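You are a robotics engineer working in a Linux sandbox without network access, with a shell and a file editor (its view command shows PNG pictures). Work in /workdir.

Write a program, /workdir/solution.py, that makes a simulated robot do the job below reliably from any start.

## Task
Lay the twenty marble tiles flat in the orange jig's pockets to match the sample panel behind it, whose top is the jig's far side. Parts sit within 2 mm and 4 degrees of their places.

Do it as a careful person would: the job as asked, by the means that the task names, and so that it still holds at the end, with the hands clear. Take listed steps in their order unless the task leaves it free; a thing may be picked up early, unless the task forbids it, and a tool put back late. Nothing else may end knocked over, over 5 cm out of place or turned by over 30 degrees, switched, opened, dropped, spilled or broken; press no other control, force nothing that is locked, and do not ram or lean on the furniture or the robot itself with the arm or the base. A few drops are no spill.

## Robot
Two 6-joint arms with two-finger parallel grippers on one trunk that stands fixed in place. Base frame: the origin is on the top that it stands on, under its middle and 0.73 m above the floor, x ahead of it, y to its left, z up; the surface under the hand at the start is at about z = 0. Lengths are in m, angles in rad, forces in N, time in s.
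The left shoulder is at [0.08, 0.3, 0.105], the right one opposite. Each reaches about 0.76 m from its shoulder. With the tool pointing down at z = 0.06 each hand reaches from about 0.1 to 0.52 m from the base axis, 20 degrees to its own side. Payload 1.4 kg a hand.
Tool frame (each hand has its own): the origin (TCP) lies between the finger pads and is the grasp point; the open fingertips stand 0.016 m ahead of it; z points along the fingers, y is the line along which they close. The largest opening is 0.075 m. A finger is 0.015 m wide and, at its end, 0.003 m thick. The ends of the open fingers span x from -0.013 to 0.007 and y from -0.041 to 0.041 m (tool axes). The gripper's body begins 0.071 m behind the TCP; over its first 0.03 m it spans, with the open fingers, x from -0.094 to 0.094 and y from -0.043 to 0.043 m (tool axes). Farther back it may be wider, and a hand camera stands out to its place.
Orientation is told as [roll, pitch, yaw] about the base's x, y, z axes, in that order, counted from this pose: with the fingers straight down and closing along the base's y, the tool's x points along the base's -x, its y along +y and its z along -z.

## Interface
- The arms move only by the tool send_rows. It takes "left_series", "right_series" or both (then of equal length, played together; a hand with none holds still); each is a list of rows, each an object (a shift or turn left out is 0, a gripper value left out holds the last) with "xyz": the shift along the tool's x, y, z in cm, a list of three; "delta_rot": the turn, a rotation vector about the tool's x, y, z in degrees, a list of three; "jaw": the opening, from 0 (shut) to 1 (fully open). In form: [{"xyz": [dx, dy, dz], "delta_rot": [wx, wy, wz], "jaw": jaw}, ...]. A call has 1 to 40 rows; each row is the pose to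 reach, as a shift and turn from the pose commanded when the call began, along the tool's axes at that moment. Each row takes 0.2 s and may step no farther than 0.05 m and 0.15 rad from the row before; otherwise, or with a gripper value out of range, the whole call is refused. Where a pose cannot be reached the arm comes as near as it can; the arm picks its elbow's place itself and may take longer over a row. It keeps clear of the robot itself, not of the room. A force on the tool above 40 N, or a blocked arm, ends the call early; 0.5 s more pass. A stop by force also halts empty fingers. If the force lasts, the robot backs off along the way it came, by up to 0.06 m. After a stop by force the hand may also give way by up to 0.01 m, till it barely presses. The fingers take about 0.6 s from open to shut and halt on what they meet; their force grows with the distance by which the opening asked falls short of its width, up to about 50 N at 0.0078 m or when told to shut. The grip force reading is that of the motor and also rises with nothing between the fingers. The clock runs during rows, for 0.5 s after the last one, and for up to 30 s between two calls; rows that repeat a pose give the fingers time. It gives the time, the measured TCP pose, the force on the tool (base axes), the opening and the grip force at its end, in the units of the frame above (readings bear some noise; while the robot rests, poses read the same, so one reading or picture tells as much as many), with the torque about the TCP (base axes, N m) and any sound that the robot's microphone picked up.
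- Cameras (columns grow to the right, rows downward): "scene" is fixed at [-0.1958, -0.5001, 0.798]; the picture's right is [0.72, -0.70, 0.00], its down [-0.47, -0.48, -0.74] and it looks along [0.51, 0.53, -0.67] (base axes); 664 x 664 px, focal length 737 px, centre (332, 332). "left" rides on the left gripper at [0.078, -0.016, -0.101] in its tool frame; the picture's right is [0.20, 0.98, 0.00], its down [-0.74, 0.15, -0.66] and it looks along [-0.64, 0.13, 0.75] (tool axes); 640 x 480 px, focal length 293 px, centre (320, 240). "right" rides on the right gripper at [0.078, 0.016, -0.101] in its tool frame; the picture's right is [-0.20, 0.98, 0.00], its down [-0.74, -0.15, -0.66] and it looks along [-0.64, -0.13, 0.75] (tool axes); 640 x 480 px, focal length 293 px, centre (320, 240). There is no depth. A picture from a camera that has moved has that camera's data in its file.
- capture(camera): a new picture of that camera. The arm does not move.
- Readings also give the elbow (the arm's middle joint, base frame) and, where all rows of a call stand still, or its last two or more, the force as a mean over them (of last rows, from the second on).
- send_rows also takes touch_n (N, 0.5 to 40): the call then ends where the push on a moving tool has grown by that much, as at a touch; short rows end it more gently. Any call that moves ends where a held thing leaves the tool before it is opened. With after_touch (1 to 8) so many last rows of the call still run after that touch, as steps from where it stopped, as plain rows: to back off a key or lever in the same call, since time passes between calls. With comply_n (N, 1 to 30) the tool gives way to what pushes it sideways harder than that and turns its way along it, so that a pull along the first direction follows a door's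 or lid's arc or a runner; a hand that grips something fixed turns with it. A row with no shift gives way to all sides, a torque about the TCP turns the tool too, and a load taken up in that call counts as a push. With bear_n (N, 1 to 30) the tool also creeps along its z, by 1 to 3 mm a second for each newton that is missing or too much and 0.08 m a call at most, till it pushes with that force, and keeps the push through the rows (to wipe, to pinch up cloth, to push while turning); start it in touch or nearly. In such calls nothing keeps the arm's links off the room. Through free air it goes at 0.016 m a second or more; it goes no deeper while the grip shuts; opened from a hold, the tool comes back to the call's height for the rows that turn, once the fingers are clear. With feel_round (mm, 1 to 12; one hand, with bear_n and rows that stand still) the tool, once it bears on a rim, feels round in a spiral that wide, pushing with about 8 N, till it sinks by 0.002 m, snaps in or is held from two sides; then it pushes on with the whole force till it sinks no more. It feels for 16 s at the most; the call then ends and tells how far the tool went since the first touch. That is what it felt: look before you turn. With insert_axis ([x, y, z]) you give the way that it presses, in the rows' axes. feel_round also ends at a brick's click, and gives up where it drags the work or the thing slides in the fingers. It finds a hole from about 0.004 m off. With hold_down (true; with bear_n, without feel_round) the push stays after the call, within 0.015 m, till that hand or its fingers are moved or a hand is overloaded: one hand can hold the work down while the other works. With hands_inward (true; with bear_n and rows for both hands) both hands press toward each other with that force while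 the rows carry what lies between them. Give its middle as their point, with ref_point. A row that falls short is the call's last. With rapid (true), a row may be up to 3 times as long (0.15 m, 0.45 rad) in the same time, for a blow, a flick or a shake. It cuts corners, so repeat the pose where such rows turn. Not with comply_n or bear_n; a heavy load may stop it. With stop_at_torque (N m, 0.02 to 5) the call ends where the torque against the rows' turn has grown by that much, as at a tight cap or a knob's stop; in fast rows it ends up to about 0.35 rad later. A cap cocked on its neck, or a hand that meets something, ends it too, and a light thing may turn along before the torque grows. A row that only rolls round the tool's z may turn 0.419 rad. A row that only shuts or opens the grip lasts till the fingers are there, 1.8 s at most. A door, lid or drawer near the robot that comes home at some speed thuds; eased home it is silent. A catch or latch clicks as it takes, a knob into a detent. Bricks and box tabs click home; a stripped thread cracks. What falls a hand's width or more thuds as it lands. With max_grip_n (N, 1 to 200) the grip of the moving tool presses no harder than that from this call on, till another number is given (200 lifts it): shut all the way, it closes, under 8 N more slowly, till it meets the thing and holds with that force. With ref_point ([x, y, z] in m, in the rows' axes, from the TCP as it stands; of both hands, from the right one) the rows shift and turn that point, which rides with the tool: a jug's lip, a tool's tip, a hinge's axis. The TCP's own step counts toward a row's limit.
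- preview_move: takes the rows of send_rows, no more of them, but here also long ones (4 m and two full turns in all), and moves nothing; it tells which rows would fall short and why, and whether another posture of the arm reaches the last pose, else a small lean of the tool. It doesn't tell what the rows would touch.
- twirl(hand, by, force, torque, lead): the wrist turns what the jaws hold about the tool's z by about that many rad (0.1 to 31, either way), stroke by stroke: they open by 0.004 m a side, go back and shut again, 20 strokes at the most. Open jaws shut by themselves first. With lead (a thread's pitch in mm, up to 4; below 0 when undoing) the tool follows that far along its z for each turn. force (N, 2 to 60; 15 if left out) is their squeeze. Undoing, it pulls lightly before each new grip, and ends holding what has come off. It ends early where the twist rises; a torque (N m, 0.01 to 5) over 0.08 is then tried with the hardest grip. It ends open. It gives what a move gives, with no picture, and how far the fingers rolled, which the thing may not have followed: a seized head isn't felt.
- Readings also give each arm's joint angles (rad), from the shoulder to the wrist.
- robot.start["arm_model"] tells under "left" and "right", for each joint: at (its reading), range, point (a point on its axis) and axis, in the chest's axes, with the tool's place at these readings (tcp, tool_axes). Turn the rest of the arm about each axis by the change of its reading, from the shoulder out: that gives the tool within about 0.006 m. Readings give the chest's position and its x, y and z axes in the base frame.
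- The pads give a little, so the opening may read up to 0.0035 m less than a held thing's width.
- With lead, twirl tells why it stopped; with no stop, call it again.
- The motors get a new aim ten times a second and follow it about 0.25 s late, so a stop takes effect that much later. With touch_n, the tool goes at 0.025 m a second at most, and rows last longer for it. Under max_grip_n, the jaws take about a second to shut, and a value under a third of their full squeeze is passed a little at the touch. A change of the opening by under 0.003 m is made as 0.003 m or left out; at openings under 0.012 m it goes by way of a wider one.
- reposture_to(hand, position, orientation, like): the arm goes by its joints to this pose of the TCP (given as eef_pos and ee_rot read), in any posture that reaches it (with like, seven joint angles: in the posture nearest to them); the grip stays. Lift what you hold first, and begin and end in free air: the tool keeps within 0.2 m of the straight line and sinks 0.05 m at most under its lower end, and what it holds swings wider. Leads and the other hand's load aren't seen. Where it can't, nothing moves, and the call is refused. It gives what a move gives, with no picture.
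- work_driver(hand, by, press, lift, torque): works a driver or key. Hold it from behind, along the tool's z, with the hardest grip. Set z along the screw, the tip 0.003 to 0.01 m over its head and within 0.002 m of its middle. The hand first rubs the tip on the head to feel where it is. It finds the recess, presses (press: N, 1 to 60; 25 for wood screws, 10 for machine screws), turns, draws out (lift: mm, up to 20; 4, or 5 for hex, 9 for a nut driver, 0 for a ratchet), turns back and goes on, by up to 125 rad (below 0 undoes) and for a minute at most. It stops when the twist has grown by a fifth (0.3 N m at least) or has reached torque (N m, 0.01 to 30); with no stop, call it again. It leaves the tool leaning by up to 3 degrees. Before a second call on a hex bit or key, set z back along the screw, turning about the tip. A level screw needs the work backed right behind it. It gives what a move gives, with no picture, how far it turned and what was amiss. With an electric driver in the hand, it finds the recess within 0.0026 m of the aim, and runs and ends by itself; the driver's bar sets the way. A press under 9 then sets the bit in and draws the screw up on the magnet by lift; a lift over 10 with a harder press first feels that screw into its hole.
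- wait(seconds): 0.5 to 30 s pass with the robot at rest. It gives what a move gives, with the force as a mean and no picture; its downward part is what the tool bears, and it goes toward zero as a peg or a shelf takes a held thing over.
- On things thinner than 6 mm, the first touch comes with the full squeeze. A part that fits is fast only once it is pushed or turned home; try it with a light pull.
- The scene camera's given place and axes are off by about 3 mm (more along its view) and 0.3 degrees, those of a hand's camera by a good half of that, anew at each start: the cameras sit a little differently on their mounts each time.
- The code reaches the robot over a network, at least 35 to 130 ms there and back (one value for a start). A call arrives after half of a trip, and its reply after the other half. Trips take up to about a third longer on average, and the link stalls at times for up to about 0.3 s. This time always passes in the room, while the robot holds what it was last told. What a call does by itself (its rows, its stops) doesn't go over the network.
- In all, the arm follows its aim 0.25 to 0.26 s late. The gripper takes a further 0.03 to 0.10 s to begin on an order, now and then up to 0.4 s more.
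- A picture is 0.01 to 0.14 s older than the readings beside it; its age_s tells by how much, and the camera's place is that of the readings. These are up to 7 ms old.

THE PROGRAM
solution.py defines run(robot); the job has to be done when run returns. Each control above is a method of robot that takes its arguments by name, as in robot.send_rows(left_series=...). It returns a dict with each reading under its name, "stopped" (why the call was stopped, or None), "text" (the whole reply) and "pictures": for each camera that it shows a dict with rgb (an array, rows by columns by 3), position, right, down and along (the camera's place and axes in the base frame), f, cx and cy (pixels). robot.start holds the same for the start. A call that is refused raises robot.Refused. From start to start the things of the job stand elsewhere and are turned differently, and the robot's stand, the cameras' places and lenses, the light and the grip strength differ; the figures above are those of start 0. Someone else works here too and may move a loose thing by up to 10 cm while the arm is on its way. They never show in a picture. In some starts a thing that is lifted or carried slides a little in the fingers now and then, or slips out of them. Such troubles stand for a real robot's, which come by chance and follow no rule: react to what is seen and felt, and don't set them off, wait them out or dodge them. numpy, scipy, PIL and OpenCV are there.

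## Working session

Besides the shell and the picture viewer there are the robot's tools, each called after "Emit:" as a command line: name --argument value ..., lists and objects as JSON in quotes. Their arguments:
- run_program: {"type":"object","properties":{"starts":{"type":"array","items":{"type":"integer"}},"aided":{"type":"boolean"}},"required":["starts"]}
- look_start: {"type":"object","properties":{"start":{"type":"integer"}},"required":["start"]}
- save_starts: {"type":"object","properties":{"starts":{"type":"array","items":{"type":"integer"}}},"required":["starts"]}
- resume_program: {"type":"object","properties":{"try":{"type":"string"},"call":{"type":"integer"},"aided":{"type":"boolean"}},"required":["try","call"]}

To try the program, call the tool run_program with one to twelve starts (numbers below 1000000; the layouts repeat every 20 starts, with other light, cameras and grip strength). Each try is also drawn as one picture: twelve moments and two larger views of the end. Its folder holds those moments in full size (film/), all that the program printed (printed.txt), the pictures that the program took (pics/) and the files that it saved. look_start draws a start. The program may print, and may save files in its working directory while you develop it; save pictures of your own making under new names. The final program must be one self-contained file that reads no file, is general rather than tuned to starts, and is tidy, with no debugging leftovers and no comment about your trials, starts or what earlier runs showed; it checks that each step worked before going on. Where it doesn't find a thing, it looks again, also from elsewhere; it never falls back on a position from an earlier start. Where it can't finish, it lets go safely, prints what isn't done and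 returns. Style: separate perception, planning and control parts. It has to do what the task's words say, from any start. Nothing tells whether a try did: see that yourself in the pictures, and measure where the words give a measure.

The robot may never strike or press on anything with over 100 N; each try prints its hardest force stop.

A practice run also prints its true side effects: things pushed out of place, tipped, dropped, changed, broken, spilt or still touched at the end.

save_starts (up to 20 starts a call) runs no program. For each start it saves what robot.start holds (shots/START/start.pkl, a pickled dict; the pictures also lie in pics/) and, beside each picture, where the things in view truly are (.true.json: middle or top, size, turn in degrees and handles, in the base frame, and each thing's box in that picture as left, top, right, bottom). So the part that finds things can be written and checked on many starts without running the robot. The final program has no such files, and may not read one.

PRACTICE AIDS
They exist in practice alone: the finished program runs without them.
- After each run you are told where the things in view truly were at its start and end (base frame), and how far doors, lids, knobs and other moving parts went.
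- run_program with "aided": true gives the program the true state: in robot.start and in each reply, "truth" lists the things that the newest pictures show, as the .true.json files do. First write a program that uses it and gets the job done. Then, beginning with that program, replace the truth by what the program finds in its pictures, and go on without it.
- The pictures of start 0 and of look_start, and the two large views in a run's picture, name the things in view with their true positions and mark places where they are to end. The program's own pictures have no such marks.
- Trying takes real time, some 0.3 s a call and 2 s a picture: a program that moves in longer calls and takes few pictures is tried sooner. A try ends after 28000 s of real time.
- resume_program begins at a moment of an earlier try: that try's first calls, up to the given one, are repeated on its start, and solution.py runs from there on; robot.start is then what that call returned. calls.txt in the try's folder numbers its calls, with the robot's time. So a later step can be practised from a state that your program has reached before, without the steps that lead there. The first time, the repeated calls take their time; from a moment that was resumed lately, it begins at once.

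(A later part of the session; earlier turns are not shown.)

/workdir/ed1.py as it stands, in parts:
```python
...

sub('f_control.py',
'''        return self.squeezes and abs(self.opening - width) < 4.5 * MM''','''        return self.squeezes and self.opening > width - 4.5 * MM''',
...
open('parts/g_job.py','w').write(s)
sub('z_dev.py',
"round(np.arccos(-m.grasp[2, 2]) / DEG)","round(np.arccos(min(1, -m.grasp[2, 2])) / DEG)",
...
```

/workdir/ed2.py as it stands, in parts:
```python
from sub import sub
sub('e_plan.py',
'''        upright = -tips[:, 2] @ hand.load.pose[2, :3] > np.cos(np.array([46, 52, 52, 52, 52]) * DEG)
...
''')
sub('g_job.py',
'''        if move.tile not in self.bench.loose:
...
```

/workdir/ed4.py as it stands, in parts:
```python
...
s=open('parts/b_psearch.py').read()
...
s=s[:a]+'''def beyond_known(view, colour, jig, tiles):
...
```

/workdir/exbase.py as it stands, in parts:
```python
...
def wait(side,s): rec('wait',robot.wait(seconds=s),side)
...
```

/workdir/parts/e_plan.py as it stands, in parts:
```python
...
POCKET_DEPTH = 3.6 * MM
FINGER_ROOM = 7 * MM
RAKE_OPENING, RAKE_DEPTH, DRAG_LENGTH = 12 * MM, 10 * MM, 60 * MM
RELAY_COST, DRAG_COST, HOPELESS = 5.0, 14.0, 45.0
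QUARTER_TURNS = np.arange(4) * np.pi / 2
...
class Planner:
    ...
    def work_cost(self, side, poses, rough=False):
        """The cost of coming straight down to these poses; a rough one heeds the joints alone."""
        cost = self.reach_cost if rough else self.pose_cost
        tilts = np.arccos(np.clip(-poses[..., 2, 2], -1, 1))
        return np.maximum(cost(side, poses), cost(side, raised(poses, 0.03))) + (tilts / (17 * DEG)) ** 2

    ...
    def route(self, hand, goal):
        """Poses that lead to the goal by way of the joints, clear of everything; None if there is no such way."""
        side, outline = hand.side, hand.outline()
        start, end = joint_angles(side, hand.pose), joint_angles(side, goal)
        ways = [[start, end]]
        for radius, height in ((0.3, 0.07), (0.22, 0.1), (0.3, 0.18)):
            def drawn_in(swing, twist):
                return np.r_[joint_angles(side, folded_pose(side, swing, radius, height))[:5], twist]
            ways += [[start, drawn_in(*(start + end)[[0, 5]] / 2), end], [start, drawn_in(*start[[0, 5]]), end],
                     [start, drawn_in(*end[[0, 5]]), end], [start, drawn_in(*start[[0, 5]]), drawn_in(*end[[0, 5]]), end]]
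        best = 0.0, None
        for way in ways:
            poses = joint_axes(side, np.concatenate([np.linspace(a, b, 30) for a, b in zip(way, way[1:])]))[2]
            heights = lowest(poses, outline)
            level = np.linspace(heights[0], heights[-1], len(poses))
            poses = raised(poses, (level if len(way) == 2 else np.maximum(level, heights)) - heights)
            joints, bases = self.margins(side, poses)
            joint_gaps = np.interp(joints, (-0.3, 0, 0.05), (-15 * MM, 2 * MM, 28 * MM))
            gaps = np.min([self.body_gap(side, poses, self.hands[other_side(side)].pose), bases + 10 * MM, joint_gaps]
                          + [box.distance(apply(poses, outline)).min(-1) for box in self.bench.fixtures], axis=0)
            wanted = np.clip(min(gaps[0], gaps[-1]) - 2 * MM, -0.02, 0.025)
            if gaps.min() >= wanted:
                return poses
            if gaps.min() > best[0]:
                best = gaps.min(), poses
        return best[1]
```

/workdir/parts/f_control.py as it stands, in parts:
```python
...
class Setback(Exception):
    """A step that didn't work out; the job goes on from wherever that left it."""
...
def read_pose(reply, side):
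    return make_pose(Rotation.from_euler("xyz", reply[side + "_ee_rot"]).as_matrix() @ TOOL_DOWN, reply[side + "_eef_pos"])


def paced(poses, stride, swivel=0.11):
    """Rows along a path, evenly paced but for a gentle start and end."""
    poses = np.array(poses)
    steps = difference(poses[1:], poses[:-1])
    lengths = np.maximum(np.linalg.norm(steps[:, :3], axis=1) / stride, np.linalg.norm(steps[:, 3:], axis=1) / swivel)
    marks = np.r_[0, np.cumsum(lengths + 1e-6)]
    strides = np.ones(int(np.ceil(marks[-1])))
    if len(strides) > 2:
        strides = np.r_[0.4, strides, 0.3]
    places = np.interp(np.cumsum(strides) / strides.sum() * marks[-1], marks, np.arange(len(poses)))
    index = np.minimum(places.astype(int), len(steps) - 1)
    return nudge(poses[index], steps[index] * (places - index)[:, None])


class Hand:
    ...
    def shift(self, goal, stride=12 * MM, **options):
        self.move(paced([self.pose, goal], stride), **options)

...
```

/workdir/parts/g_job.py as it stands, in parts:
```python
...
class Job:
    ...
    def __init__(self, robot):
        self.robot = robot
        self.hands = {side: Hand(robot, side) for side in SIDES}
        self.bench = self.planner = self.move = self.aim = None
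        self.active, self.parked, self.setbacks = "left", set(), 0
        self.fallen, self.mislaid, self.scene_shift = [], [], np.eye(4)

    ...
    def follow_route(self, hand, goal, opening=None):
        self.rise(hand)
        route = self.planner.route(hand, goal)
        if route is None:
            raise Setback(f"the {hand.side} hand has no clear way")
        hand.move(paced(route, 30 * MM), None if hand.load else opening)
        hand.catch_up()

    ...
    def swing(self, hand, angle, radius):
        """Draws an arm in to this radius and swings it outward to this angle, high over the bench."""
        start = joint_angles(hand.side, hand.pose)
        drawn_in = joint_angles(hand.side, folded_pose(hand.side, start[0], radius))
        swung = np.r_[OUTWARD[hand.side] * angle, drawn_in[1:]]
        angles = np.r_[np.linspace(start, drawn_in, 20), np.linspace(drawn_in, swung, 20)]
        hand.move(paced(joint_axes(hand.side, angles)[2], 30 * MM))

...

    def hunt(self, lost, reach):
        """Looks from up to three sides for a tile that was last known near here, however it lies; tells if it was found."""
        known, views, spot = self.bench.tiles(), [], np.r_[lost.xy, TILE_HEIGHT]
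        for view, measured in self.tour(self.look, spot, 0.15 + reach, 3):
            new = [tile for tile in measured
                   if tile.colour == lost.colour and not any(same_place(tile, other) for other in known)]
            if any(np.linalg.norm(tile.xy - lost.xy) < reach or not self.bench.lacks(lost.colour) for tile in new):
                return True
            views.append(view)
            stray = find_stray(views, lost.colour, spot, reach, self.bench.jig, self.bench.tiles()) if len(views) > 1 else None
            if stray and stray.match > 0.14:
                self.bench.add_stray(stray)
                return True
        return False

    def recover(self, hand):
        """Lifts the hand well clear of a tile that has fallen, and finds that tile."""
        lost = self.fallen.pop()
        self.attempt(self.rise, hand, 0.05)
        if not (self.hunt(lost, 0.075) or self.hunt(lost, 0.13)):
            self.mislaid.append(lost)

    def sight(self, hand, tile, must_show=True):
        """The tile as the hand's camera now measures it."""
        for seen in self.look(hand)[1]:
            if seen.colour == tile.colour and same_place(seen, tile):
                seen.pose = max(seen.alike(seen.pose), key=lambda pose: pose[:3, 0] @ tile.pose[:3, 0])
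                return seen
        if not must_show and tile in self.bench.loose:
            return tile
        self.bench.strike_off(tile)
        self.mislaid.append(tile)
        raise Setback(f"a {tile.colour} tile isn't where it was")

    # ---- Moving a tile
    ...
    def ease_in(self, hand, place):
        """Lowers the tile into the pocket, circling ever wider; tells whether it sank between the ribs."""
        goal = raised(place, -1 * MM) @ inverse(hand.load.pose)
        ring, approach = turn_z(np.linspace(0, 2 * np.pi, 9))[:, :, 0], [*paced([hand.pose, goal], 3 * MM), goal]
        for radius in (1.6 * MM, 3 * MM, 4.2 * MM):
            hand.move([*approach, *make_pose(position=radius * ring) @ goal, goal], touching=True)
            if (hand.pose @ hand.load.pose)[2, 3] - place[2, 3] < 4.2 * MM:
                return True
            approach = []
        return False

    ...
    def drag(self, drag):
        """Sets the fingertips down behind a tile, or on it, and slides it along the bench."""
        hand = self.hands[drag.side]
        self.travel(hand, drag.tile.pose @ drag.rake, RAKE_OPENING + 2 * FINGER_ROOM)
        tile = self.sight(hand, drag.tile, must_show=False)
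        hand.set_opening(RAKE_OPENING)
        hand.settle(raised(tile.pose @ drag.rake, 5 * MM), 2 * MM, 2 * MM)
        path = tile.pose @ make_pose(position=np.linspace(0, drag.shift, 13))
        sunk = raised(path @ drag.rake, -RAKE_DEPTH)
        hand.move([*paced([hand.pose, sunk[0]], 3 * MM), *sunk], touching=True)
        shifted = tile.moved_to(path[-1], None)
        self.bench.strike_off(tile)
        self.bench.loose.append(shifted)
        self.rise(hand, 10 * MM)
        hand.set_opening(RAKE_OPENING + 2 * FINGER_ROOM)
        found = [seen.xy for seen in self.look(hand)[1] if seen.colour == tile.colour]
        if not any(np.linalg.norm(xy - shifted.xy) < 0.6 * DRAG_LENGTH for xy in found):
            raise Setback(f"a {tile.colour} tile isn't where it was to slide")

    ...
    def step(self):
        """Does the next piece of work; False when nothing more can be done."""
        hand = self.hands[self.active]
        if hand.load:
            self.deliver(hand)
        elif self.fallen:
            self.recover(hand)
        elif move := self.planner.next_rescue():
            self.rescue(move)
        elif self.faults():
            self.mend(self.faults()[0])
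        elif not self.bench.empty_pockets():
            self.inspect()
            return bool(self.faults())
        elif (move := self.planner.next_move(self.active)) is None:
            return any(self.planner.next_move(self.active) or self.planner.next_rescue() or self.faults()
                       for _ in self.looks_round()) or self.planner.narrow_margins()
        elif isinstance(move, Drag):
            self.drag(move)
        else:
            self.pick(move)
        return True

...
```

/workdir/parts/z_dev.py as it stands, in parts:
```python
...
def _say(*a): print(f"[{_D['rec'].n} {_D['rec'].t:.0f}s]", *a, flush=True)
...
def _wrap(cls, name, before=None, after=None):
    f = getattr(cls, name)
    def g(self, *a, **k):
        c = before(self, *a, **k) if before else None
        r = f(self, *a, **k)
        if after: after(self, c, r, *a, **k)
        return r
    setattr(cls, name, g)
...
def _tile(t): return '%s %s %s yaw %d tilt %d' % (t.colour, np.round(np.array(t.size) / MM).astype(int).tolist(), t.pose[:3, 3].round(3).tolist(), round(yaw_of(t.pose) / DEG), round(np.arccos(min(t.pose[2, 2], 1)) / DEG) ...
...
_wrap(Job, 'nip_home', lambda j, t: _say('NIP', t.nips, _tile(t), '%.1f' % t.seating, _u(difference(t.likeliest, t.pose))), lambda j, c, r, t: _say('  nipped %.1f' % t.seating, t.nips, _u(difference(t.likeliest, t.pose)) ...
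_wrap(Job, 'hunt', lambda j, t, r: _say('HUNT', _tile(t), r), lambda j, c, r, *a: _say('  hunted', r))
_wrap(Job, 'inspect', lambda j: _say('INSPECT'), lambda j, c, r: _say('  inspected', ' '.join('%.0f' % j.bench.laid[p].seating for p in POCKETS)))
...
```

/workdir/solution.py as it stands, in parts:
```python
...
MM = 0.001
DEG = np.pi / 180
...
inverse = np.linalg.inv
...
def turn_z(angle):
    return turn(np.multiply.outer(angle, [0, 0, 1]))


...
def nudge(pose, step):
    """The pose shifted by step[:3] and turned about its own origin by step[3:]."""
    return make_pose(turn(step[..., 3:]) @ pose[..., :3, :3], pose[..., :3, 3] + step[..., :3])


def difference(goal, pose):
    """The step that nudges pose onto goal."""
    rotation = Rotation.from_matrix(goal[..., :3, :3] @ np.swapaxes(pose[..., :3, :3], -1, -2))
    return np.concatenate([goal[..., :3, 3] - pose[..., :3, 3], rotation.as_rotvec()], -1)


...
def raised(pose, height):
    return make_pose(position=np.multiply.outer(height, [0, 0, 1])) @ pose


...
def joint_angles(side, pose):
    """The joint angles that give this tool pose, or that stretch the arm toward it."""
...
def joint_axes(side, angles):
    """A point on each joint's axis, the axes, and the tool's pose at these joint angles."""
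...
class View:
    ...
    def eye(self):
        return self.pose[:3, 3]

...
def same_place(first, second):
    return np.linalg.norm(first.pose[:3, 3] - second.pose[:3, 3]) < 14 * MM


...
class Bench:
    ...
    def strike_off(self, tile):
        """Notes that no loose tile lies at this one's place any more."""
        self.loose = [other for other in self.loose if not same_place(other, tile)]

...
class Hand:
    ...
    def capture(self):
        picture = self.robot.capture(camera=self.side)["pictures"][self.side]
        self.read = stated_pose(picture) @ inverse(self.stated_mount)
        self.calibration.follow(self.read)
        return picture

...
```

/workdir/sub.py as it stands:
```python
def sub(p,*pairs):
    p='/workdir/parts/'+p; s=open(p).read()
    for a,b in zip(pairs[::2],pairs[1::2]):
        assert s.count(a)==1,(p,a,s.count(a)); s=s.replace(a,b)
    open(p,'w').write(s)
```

```bash
cd /workdir; cp -r parts old/p21; cat sub.py; python - <<'E'
from sub import sub
sub('f_control.py',
'''def paced(poses, stride, swivel=0.11):
    """Rows along a path, evenly paced but for a gentle start and end."""
    poses = np.array(poses)
    steps = difference(poses[1:], poses[:-1])
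    lengths = np.maximum(np.linalg.norm(steps[:, :3], axis=1) / stride, np.linalg.norm(steps[:, 3:], axis=1) / swivel)
''','''def paced(side, poses, stride, swivel=0.11, bend=0.055):
    """Rows along a path, evenly paced but for a gentle start and end; shoulder and elbow go slowly, lest the arm sway."""
    poses = np.array(poses)
    steps, bends = difference(poses[1:], poses[:-1]), np.abs(np.diff(joint_angles(side, poses)[:, 1:3], axis=0))
    lengths = np.max([np.linalg.norm(steps[:, :3], axis=1) / stride, np.linalg.norm(steps[:, 3:], axis=1) / swivel,
                      bends.max(1) / bend], axis=0)
''',
'paced([self.pose, goal], stride)','paced(self.side, [self.pose, goal], stride)')
sub('g_job.py',
'paced(route, 30 * MM)','paced(hand.side, route, 30 * MM)',
'paced(joint_axes(hand.side, angles)[2], 30 * MM)','paced(hand.side, joint_axes(hand.side, angles)[2], 30 * MM)',
'''        ring, approach = turn_z(np.linspace(0, 2 * np.pi, 9))[:, :, 0], [*paced([hand.pose, goal], 3 * MM), goal]
''','''        ring, approach = turn_z(np.linspace(0, 2 * np.pi, 9))[:, :, 0], [*paced(hand.side, [hand.pose, goal], 3 * MM), goal]
''',
'paced([hand.pose, sunk[0]], 3 * MM)','paced(hand.side, [hand.pose, sunk[0]], 3 * MM)',
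'self.fallen, self.mislaid, self.scene_shift = [], [], np.eye(4)','self.fallen, self.mislaid, self.askew, self.scene_shift = [], [], [], np.eye(4)',
'''    def hunt(self, lost, reach):
''','''    def hunt(self, lost, reach, only_seems_flat=False):
''',
'''            new = [tile for tile in measured
                   if tile.colour == lost.colour and not any(same_place(tile, other) for other in known)]
''','''            if only_seems_flat:
                self.bench.strike_off(lost)
            new = [tile for tile in measured if tile in self.bench.loose
                   and tile.colour == lost.colour and not any(same_place(tile, other) for other in known)]
''',
'''        self.mislaid.append(tile)
        raise Setback(f"a {tile.colour} tile isn't where it was")
''','''        missed_before = any(same_place(tile, other) for other in self.mislaid)
        (self.askew if missed_before else self.mislaid).append(tile)
        raise Setback(f"a {tile.colour} tile isn't where it was")
''',
'''            self.recover(hand)
''','''            self.recover(hand)
        elif self.askew:
            self.hunt(self.askew.pop(), 0.04, only_seems_flat=True)
''')
sub('e_plan.py',
'cost(side, raised(poses, 0.03))','cost(side, raised(poses, 0.04))',
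'''        """Poses that lead to the goal by way of the joints, clear of everything; None if there is no such way."""
''','''        """Poses that lead to the goal by way of the joints, clear of everything; None if there is no such way.

        Where there is room the way is arched, since the soft arm may dip as it goes.
        """
''',
'''        for way in ways:
''','''        for arch, way in itertools.product((ARCH, 0), ways):
''',
'''            level = np.linspace(heights[0], heights[-1], len(poses))
''','''            gone = np.r_[0, np.cumsum(np.linalg.norm(np.diff(poses[:, :2, 3], axis=0), axis=1))]
            level = np.linspace(heights[0], heights[-1], len(poses)) + np.minimum(0.35 * np.minimum(gone, gone[-1] - gone), arch)
''',
'''FINGER_ROOM = 7 * MM
''','''FINGER_ROOM = 7 * MM
ARCH = 20 * MM
''')
sub('z_dev.py',"_wrap(Job, 'hunt', lambda j, t, r: _say('HUNT', _tile(t), r), lambda j, c, r, *a: _say('  hunted', r))","_wrap(Job, 'hunt', lambda j, t, r, **k: _say('HUNT', _tile(t), r, k), lambda j, c, r, *a, **k: _say('  hunted', r))")
E
grep -n "paced(" parts/*.py; cat parts/zz_stress.py
cat > mkdiag.py <<'E'
from dev import *
bend,arch,drop=float(sys.argv[1]),float(sys.argv[2])*MM,float(sys.argv[3])*MM
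rd=lambda p,r:read_pose({'right_eef_pos':p,'right_ee_rot':r},'right')
C=rd([0.5355,-0.1246,0.0595],[-0.009,-0.225,0.213]); G=rd([0.3035,-0.0026,0.0655-drop],[-0.031,-0.25,-0.019])
poses=joint_axes('right',np.linspace(joint_angles('right',C),joint_angles('right',G),30))[2]
gone=np.r_[0,np.cumsum(np.linalg.norm(np.diff(poses[:,:2,3],axis=0),axis=1))]
poses[:,2,3]=np.linspace(C[2,3],G[2,3],30)+np.minimum(.35*np.minimum(gone,gone[-1]-gone),arch)
P=paced('right',poses,30*MM,bend=bend); st=difference(inverse(C)@P,np.eye(4)); print(len(P),(P[:,2,3]/MM).round())
rows=[{"xyz":(s[:3]*100).round(3).tolist(),"delta_rot":(s[3:]/DEG).round(3).tolist()} for s in st]
open('solution.py','w').write('''
rows=%r
def run(robot):
    r=robot.send_rows(right_series=rows)
    print([r["right_"+k] for k in ("eef_pos","ee_rot","ft_force")])
'''%rows)
E
python mkdiag.py 9 0 0
```

```text
def sub(p,*pairs):
    p='/workdir/parts/'+p; s=open(p).read()
    for a,b in zip(pairs[::2],pairs[1::2]):
        assert s.count(a)==1,(p,a,s.count(a)); s=s.replace(a,b)
    open(p,'w').write(s)
parts/f_control.py:35:def paced(side, poses, stride, swivel=0.11, bend=0.055):
parts/f_control.py:124:        self.move(paced(self.side, [self.pose, goal], stride), **options)
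parts/g_job.py:47:        hand.move(paced(hand.side, route, 30 * MM), None if hand.load else opening)
parts/g_job.py:159:        hand.move(paced(hand.side, joint_axes(hand.side, angles)[2], 30 * MM))
parts/g_job.py:356:        ring, approach = turn_z(np.linspace(0, 2 * np.pi, 9))[:, :, 0], [*paced(hand.side, [hand.pose, goal], 3 * MM), goal]
parts/g_job.py:394:        hand.move([*paced(hand.side, [hand.pose, sunk[0]], 3 * MM), *sunk], touching=True)
_OFF = {2: (0, 3, 0), 3: (3, 0, 0), 4: (0, 0, 7), 7: (2.5, 2.5, 0), 9: (0, -3, 0), 12: (-3, 0, 0), 14: (0, 2.5, 4), 17: (0, -2.5, 0), 19: (2.5, 0, 0), 22: (0, 2.5, 0)}
_DROP = {5: (0, 0, 0), 10: (12, 9, 20), 15: (-20, 14, 40), 20: (6, -5, 10)}
_ease, _miss, _lay = Job.ease_in, Job.load_miss, Job.lay
def _lay2(j, h, p):
    _D['lays'] += 1; _D['first'] = True; return _lay(j, h, p)
def _ease2(j, h, p):
    if _D['lays'] not in _OFF: return _ease(j, h, p)
    x, y, a = _OFF[_D['lays']]; _say('  FORCED OFFSET', x, y, a)
    q = p @ make_pose(turn_z(a * DEG), (x * MM, y * MM, 0))
    h.settle(raised(q, 8 * MM) @ inverse(h.load.pose), 0.7 * MM, 1.5 * MM); return True
def _miss2(j, h, p):
    if _D['lays'] in _DROP and _D.pop('first', 0):
        x, y, a = _DROP[_D['lays']]; _say('  FORCED DROP', x, y, a)
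        h.shift(nudge(h.pose, np.array([x * MM, y * MM, 0, 0, 0, a * DEG]))); h.set_opening(h.opening + 12 * MM)
    return _miss(j, h, p)
Job.lay, Job.ease_in, Job.load_miss = _lay2, _ease2, _miss2
12 [60. 60. 61. 61. 62. 63. 63. 64. 64. 65. 65. 66.]
```

Emit:
resume_program --try "032_start78" --call 491 --aided true

```text
start 78: the program ran to its end; ended at 765 s after 1 calls; force stops 0; side effects: wm tile16 is still touched; picture: runs/037_start78/film.png
truly, at the start (base frame, m): white marble tile middle [0.196, -0.07, 0.008], turned -90.0 degrees; white marble tile middle [0.373, -0.238, 0.008], turned -74.0 degrees; green marble tile middle [0.285, 0.366, 0.008], turned -100.0 degrees; red marble square middle [0.485, 0.354, 0.008], turned -85.0 degrees; white marble tile middle [0.178, 0.204, 0.008], turned -66.0 degrees; yellow marble square middle [0.448, -0.078, 0.008], turned 25.0 degrees; green marble tile middle [0.337, 0.35, 0.008], turned -96.0 degrees; white marble tile middle [0.122, -0.164, 0.008], turned 136.0 degrees; green marble tile middle [0.222, 0.344, 0.008], turned -116.0 degrees; green marble tile middle [0.345, 0.231, 0.008], turned -100.0 degrees; green marble tile middle [0.373, -0.147, 0.008], turned -100.0 degrees; white marble tile middle [0.275, -0.091, 0.008], turned -163.0 degrees; white marble tile middle [0.439, -0.256, 0.008], turned -78.0 degrees; yellow marble square middle [0.483, 0.194, 0.008], turned -48.0 degrees; green marble tile middle [0.231, 0.228, 0.008], turned -92.0 degrees; red marble square middle [0.537, -0.121, 0.008], turned -165.0 degrees
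truly, at the end (base frame, m): white marble tile middle [0.378, 0.066, 0.016], turned 0.0 degrees; white marble tile middle [0.287, -0.025, 0.019], turned -179.0 degrees; green marble tile middle [0.318, 0.126, 0.016], turned -180.0 degrees; green marble tile middle [0.378, -0.025, 0.016], turned 1.0 degrees; red marble square middle [0.393, 0.095, 0.016], turned 90.0 degrees; white marble tile middle [0.363, 0.111, 0.016], turned -90.0 degrees; yellow marble square middle [0.393, 0.005, 0.016], turned 1.0 degrees; green marble tile middle [0.333, 0.081, 0.016], turned 90.0 degrees; white marble tile middle [0.272, 0.02, 0.016], turned 90.0 degrees; green marble tile middle [0.272, 0.111, 0.016], turned 90.0 degrees; green marble tile middle [0.363, 0.02, 0.016], turned 89.0 degrees; green marble tile middle [0.422, -0.01, 0.016], turned -90.0 degrees; white marble tile middle [0.424, 0.081, 0.016], turned 90.0 degrees; white marble tile middle [0.329, -0.007, 0.026], turned -90.0 degrees; yellow marble square middle [0.302, 0.095, 0.016], turned -90.0 degrees; green marble tile middle [0.288, 0.066, 0.016], turned -180.0 degrees
[[0.3557, -0.0331, 0.078], [-0.117, -0.452, -0.068], [6.4, -6.8, 4.7]]
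```

```bash
cd /workdir; python mkdiag.py 0.055 0 0
```

```text
25 [60. 60. 60. 60. 60. 61. 61. 61. 61. 62. 62. 62. 62. 63. 63. 63. 63. 64. 64. 64. 65. 65. 65. 65. 66.]
```

Emit:
resume_program --try "032_start78" --call 491 --aided true

```text
start 78: the program ran to its end; ended at 768 s after 1 calls; force stops 0; side effects: wm tile16 is still touched; picture: runs/038_start78/film.png
truly, at the start (base frame, m): white marble tile middle [0.196, -0.07, 0.008], turned -90.0 degrees; white marble tile middle [0.373, -0.238, 0.008], turned -74.0 degrees; green marble tile middle [0.285, 0.366, 0.008], turned -100.0 degrees; red marble square middle [0.485, 0.354, 0.008], turned -85.0 degrees; white marble tile middle [0.178, 0.204, 0.008], turned -66.0 degrees; yellow marble square middle [0.448, -0.078, 0.008], turned 25.0 degrees; green marble tile middle [0.337, 0.35, 0.008], turned -96.0 degrees; white marble tile middle [0.122, -0.164, 0.008], turned 136.0 degrees; green marble tile middle [0.222, 0.344, 0.008], turned -116.0 degrees; green marble tile middle [0.345, 0.231, 0.008], turned -100.0 degrees; green marble tile middle [0.373, -0.147, 0.008], turned -100.0 degrees; white marble tile middle [0.275, -0.091, 0.008], turned -163.0 degrees; white marble tile middle [0.439, -0.256, 0.008], turned -78.0 degrees; yellow marble square middle [0.483, 0.194, 0.008], turned -48.0 degrees; green marble tile middle [0.231, 0.228, 0.008], turned -92.0 degrees; red marble square middle [0.537, -0.121, 0.008], turned -165.0 degrees
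truly, at the end (base frame, m): white marble tile middle [0.378, 0.066, 0.016], turned 0.0 degrees; white marble tile middle [0.288, -0.026, 0.016], turned -180.0 degrees; green marble tile middle [0.318, 0.126, 0.016], turned -180.0 degrees; green marble tile middle [0.378, -0.025, 0.016], turned 0.0 degrees; red marble square middle [0.393, 0.095, 0.016], turned 90.0 degrees; white marble tile middle [0.363, 0.111, 0.016], turned -90.0 degrees; yellow marble square middle [0.392, 0.005, 0.016], turned 0.0 degrees; green marble tile middle [0.333, 0.081, 0.016], turned 90.0 degrees; white marble tile middle [0.272, 0.02, 0.016], turned 90.0 degrees; green marble tile middle [0.272, 0.111, 0.016], turned 90.0 degrees; green marble tile middle [0.363, 0.02, 0.016], turned 89.0 degrees; green marble tile middle [0.441, -0.013, 0.02], turned -102.0 degrees; white marble tile middle [0.424, 0.081, 0.016], turned 90.0 degrees; white marble tile middle [0.333, -0.011, 0.016], turned -90.0 degrees; yellow marble square middle [0.302, 0.095, 0.016], turned -90.0 degrees; green marble tile middle [0.288, 0.066, 0.016], turned -180.0 degrees
[[0.303, -0.0026, 0.0623], [-0.04, -0.237, -0.019], [-0.4, 0.7, 0.3]]
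```

```bash
cd /workdir; cp v/final_030.py solution.py
```

```text
(no output)
```

```bash
cd /workdir; cat > mkdiag2.py <<'E'
from dev import *
rd=lambda p,r:read_pose({'right_eef_pos':p,'right_ee_rot':r},'right')
C=rd([0.5355,-0.1246,0.0595],[-0.009,-0.225,0.213]); G=rd([0.3035,-0.14,0.0595],[-0.009,-0.225,0.213])
P=np.array([nudge(C,difference(G,C)*s) for s in np.linspace(0,1,21)[1:]])
calls=[]
for a in range(0,20,2):
    st=difference(inverse(C)@P[a:a+2],np.eye(4)); C=P[a+1]
    calls.append([{"xyz":(s[:3]*100).round(3).tolist(),"delta_rot":(s[3:]/DEG).round(3).tolist()} for s in st])
    print((C[:3,3]/MM).round(1),np.round(joint_angles('right',C),3).tolist())
open('solution.py','w').write('''
calls=%r
def show(robot, r, tag):
    t=robot.capture(camera="right")["truth"] if tag=="w" else []
    print(tag,[r["right_"+k] for k in ("eef_pos","ee_rot","ft_force")], [r["right_joint angles"][k] for k in (1,3,4)], [x["centre"] for x in t if "red marble" in x["name"]][-1:])
def run(robot):
    show(robot, robot.start,"w")
    for rows in calls:
        show(robot, robot.send_rows(right_series=rows),"m"); show(robot, robot.wait(seconds=2),"w")
'''%calls)
E
python mkdiag2.py
```

```text
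[ 512.3 -126.1   59.5] [0.368, 0.883, 0.805, 1.232, -0.043, -0.151]
[ 489.1 -127.7   59.5] [0.383, 0.75, 1.039, 1.132, -0.047, -0.166]
[ 465.9 -129.2   59.5] [0.399, 0.643, 1.218, 1.061, -0.05, -0.182]
[ 442.7 -130.8   59.5] [0.417, 0.548, 1.369, 1.006, -0.054, -0.199]
[ 419.5 -132.3   59.5] [0.437, 0.461, 1.501, 0.962, -0.058, -0.219]
[ 396.3 -133.8   59.5] [0.459, 0.378, 1.62, 0.928, -0.063, -0.24]
[ 373.1 -135.4   59.5] [0.484, 0.298, 1.728, 0.901, -0.068, -0.264]
[ 349.9 -136.9   59.5] [0.512, 0.22, 1.826, 0.882, -0.074, -0.292]
[ 326.7 -138.5   59.5] [0.543, 0.144, 1.917, 0.87, -0.081, -0.323]
[ 303.5 -140.    59.5] [0.579, 0.069, 2.001, 0.864, -0.088, -0.358]
```

Emit:
resume_program --try "032_start78" --call 491 --aided true

```text
start 78: the program ran to its end; ended at 799 s after 31 calls; force stops 0; side effects: wm tile16 is still touched; picture: runs/039_start78/film.png
truly, at the start (base frame, m): white marble tile middle [0.196, -0.07, 0.008], turned -90.0 degrees; white marble tile middle [0.373, -0.238, 0.008], turned -74.0 degrees; green marble tile middle [0.285, 0.366, 0.008], turned -100.0 degrees; red marble square middle [0.485, 0.354, 0.008], turned -85.0 degrees; white marble tile middle [0.178, 0.204, 0.008], turned -66.0 degrees; yellow marble square middle [0.448, -0.078, 0.008], turned 25.0 degrees; green marble tile middle [0.337, 0.35, 0.008], turned -96.0 degrees; white marble tile middle [0.122, -0.164, 0.008], turned 136.0 degrees; green marble tile middle [0.222, 0.344, 0.008], turned -116.0 degrees; green marble tile middle [0.345, 0.231, 0.008], turned -100.0 degrees; green marble tile middle [0.373, -0.147, 0.008], turned -100.0 degrees; white marble tile middle [0.275, -0.091, 0.008], turned -163.0 degrees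; white marble tile middle [0.439, -0.256, 0.008], turned -78.0 degrees; yellow marble square middle [0.483, 0.194, 0.008], turned -48.0 degrees; green marble tile middle [0.231, 0.228, 0.008], turned -92.0 degrees; red marble square middle [0.537, -0.121, 0.008], turned -165.0 degrees
truly, at the end (base frame, m): white marble tile middle [0.378, 0.066, 0.016], turned 0.0 degrees; white marble tile middle [0.288, -0.026, 0.016], turned -180.0 degrees; green marble tile middle [0.318, 0.126, 0.016], turned -180.0 degrees; green marble tile middle [0.378, -0.026, 0.016], turned 0.0 degrees; red marble square middle [0.393, 0.095, 0.016], turned 90.0 degrees; white marble tile middle [0.363, 0.111, 0.016], turned -90.0 degrees; yellow marble square middle [0.393, 0.005, 0.016], turned 1.0 degrees; green marble tile middle [0.333, 0.081, 0.016], turned 90.0 degrees; white marble tile middle [0.272, 0.02, 0.016], turned 90.0 degrees; green marble tile middle [0.272, 0.111, 0.016], turned 90.0 degrees; green marble tile middle [0.363, 0.02, 0.016], turned 89.0 degrees; green marble tile middle [0.423, -0.011, 0.016], turned -90.0 degrees; white marble tile middle [0.424, 0.081, 0.016], turned 90.0 degrees; white marble tile middle [0.333, -0.011, 0.016], turned -90.0 degrees; yellow marble square middle [0.302, 0.095, 0.016], turned -90.0 degrees; green marble tile middle [0.288, 0.066, 0.016], turned -180.0 degrees
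w [[0.5355, -0.1246, 0.0595], [-0.009, -0.225, 0.213], [1.3, 0.5, -0.8]] [1.152, 0.288, 1.48] [[0.393, 0.095, 0.016]]
m [[0.5137, -0.1247, 0.0594], [-0.004, -0.239, 0.215], [1.1, 0.1, -0.8]] [0.869, 0.831, 1.204] []
w [[0.5099, -0.1263, 0.0613], [-0.005, -0.228, 0.215], [-3.9, -1.7, -1.9]] [0.862, 0.836, 1.22] [[0.393, 0.095, 0.016]]
m [[0.4878, -0.1283, 0.0557], [-0.007, -0.215, 0.217], [3.2, 1.4, 0.4]] [0.754, 1.047, 1.129] []
w [[0.4877, -0.1286, 0.0553], [-0.007, -0.213, 0.216], [0.4, 0.1, 0.3]] [0.754, 1.047, 1.129] [[0.393, 0.095, 0.016]]
m [[0.4647, -0.1301, 0.0556], [-0.009, -0.213, 0.215], [1.8, 0.5, -0.3]] [0.653, 1.218, 1.063] []
w [[0.4646, -0.1301, 0.0554], [-0.009, -0.212, 0.216], [1.0, 0.6, -1.0]] [0.653, 1.218, 1.063] [[0.393, 0.095, 0.016]]
m [[0.4403, -0.1315, 0.0554], [-0.009, -0.213, 0.216], [1.9, 0.6, 0.4]] [0.553, 1.377, 1.005] []
w [[0.4403, -0.1317, 0.0552], [-0.009, -0.212, 0.216], [0.4, 0.0, -0.4]] [0.553, 1.377, 1.005] [[0.393, 0.095, 0.016]]
m [[0.4174, -0.1322, 0.0564], [-0.009, -0.213, 0.215], [2.4, 0.9, 0.4]] [0.468, 1.503, 0.965] []
w [[0.4165, -0.1323, 0.0563], [-0.009, -0.212, 0.215], [0.7, 0.4, 0.1]] [0.466, 1.506, 0.965] [[0.393, 0.095, 0.016]]
m [[0.3949, -0.1342, 0.0568], [-0.009, -0.213, 0.216], [1.7, 0.8, -0.5]] [0.384, 1.621, 0.932] []
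w [[0.3948, -0.1344, 0.0566], [-0.009, -0.213, 0.216], [1.0, 0.9, -0.1]] [0.386, 1.621, 0.932] [[0.393, 0.095, 0.016]]
m [[0.3723, -0.1361, 0.058], [-0.009, -0.213, 0.216], [1.0, 0.6, 0.1]] [0.305, 1.723, 0.909] []
w [[0.3722, -0.1361, 0.0578], [-0.009, -0.212, 0.216], [0.5, 0.7, 0.7]] [0.307, 1.723, 0.909] [[0.393, 0.095, 0.016]]
m [[0.3485, -0.1369, 0.0569], [-0.009, -0.213, 0.216], [1.4, 0.6, 0.1]] [0.23, 1.826, 0.887] []
w [[0.3485, -0.137, 0.0568], [-0.009, -0.212, 0.216], [0.6, 0.6, -0.2]] [0.23, 1.826, 0.887] [[0.393, 0.095, 0.016]]
m [[0.3258, -0.1388, 0.0575], [-0.011, -0.213, 0.215], [1.4, 0.9, 0.1]] [0.154, 1.915, 0.874] []
w [[0.3257, -0.1387, 0.0573], [-0.011, -0.211, 0.216], [1.2, -0.4, -0.2]] [0.154, 1.915, 0.874] [[0.393, 0.095, 0.016]]
m [[0.3031, -0.1397, 0.0587], [-0.009, -0.216, 0.217], [0.8, 0.1, -0.5]] [0.075, 1.997, 0.869] []
w [[0.3031, -0.1397, 0.0586], [-0.009, -0.216, 0.217], [-0.2, -0.6, -0.1]] [0.077, 1.997, 0.869] [[0.393, 0.095, 0.016]]
```

```bash
cd /workdir; cp v/final_030.py solution.py
```

```text
(no output)
```

```bash
cd /workdir && ls parts && wc -l parts/* && cmp solution.py v/final_030.py && echo same && diff -r old/p21 parts; cat mkdiag.py
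```

```text
a_head.py
a_kin.py
b_percept.py
b_psearch.py
b_qjig.py
c_calib.py
d_bench.py
e_plan.py
f_control.py
g_job.py
z_dev.py
zz_stress.py
   216 parts/a_head.py
   109 parts/a_kin.py
   463 parts/b_percept.py
   220 parts/b_psearch.py
   101 parts/b_qjig.py
    95 parts/c_calib.py
   211 parts/d_bench.py
   348 parts/e_plan.py
   186 parts/f_control.py
   510 parts/g_job.py
    79 parts/z_dev.py
    16 parts/zz_stress.py
  2554 total
same
diff -r old/p21/e_plan.py parts/e_plan.py
8a9
> ARCH = 20 * MM
143c144
<         return np.maximum(cost(side, poses), cost(side, raised(poses, 0.03))) + (tilts / (17 * DEG)) ** 2
---
>         return np.maximum(cost(side, poses), cost(side, raised(poses, 0.04))) + (tilts / (17 * DEG)) ** 2
319c320,323
<         """Poses that lead to the goal by way of the joints, clear of everything; None if there is no such way."""
---
>         """Poses that lead to the goal by way of the joints, clear of everything; None if there is no such way.
> 
>         Where there is room the way is arched, since the soft arm may dip as it goes.
>         """
329c333
<         for way in ways:
---
>         for arch, way in itertools.product((ARCH, 0), ways):
332c336,337
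<             level = np.linspace(heights[0], heights[-1], len(poses))
---
>             gone = np.r_[0, np.cumsum(np.linalg.norm(np.diff(poses[:, :2, 3], axis=0), axis=1))]
>             level = np.linspace(heights[0], heights[-1], len(poses)) + np.minimum(0.35 * np.minimum(gone, gone[-1] - gone), arch)
diff -r old/p21/f_control.py parts/f_control.py
35,36c35,36
< def paced(poses, stride, swivel=0.11):
<     """Rows along a path, evenly paced but for a gentle start and end."""
---
> def paced(side, poses, stride, swivel=0.11, bend=0.055):
>     """Rows along a path, evenly paced but for a gentle start and end; shoulder and elbow go slowly, lest the arm sway."""
38,39c38,40
<     steps = difference(poses[1:], poses[:-1])
<     lengths = np.maximum(np.linalg.norm(steps[:, :3], axis=1) / stride, np.linalg.norm(steps[:, 3:], axis=1) / swivel)
---
>     steps, bends = difference(poses[1:], poses[:-1]), np.abs(np.diff(joint_angles(side, poses)[:, 1:3], axis=0))
>     lengths = np.max([np.linalg.norm(steps[:, :3], axis=1) / stride, np.linalg.norm(steps[:, 3:], axis=1) / swivel,
>                       bends.max(1) / bend], axis=0)
123c124
<         self.move(paced([self.pose, goal], stride), **options)
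---
>         self.move(paced(self.side, [self.pose, goal], stride), **options)
diff -r old/p21/g_job.py parts/g_job.py
14c14
<         self.fallen, self.mislaid, self.scene_shift = [], [], np.eye(4)
---
>         self.fallen, self.mislaid, self.askew, self.scene_shift = [], [], [], np.eye(4)
47c47
<         hand.move(paced(route, 30 * MM), None if hand.load else opening)
---
>         hand.move(paced(hand.side, route, 30 * MM), None if hand.load else opening)
159c159
<         hand.move(paced(joint_axes(hand.side, angles)[2], 30 * MM))
---
>         hand.move(paced(hand.side, joint_axes(hand.side, angles)[2], 30 * MM))
216c216
<     def hunt(self, lost, reach):
---
>     def hunt(self, lost, reach, only_seems_flat=False):
220,221c220,223
<             new = [tile for tile in measured
<                    if tile.colour == lost.colour and not any(same_place(tile, other) for other in known)]
---
>             if only_seems_flat:
>                 self.bench.strike_off(lost)
>             new = [tile for tile in measured if tile in self.bench.loose
>                    and tile.colour == lost.colour and not any(same_place(tile, other) for other in known)]
247c249,250
<         self.mislaid.append(tile)
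---
>         missed_before = any(same_place(tile, other) for other in self.mislaid)
>         (self.askew if missed_before else self.mislaid).append(tile)
353c356
<         ring, approach = turn_z(np.linspace(0, 2 * np.pi, 9))[:, :, 0], [*paced([hand.pose, goal], 3 * MM), goal]
---
>         ring, approach = turn_z(np.linspace(0, 2 * np.pi, 9))[:, :, 0], [*paced(hand.side, [hand.pose, goal], 3 * MM), goal]
391c394
<         hand.move([*paced([hand.pose, sunk[0]], 3 * MM), *sunk], touching=True)
---
>         hand.move([*paced(hand.side, [hand.pose, sunk[0]], 3 * MM), *sunk], touching=True)
459a463,464
>         elif self.askew:
>             self.hunt(self.askew.pop(), 0.04, only_seems_flat=True)
diff -r old/p21/z_dev.py parts/z_dev.py
55c55
< _wrap(Job, 'hunt', lambda j, t, r: _say('HUNT', _tile(t), r), lambda j, c, r, *a: _say('  hunted', r))
---
> _wrap(Job, 'hunt', lambda j, t, r, **k: _say('HUNT', _tile(t), r, k), lambda j, c, r, *a, **k: _say('  hunted', r))
from dev import *
bend,arch,drop=float(sys.argv[1]),float(sys.argv[2])*MM,float(sys.argv[3])*MM
rd=lambda p,r:read_pose({'right_eef_pos':p,'right_ee_rot':r},'right')
C=rd([0.5355,-0.1246,0.0595],[-0.009,-0.225,0.213]); G=rd([0.3035,-0.0026,0.0655-drop],[-0.031,-0.25,-0.019])
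poses=joint_axes('right',np.linspace(joint_angles('right',C),joint_angles('right',G),30))[2]
gone=np.r_[0,np.cumsum(np.linalg.norm(np.diff(poses[:,:2,3],axis=0),axis=1))]
poses[:,2,3]=np.linspace(C[2,3],G[2,3],30)+np.minimum(.35*np.minimum(gone,gone[-1]-gone),arch)
P=paced('right',poses,30*MM,bend=bend); st=difference(inverse(C)@P,np.eye(4)); print(len(P),(P[:,2,3]/MM).round())
rows=[{"xyz":(s[:3]*100).round(3).tolist(),"delta_rot":(s[3:]/DEG).round(3).tolist()} for s in st]
open('solution.py','w').write('''
rows=%r
def run(robot):
    r=robot.send_rows(right_series=rows)
    print([r["right_"+k] for k in ("eef_pos","ee_rot","ft_force")])
'''%rows)
```

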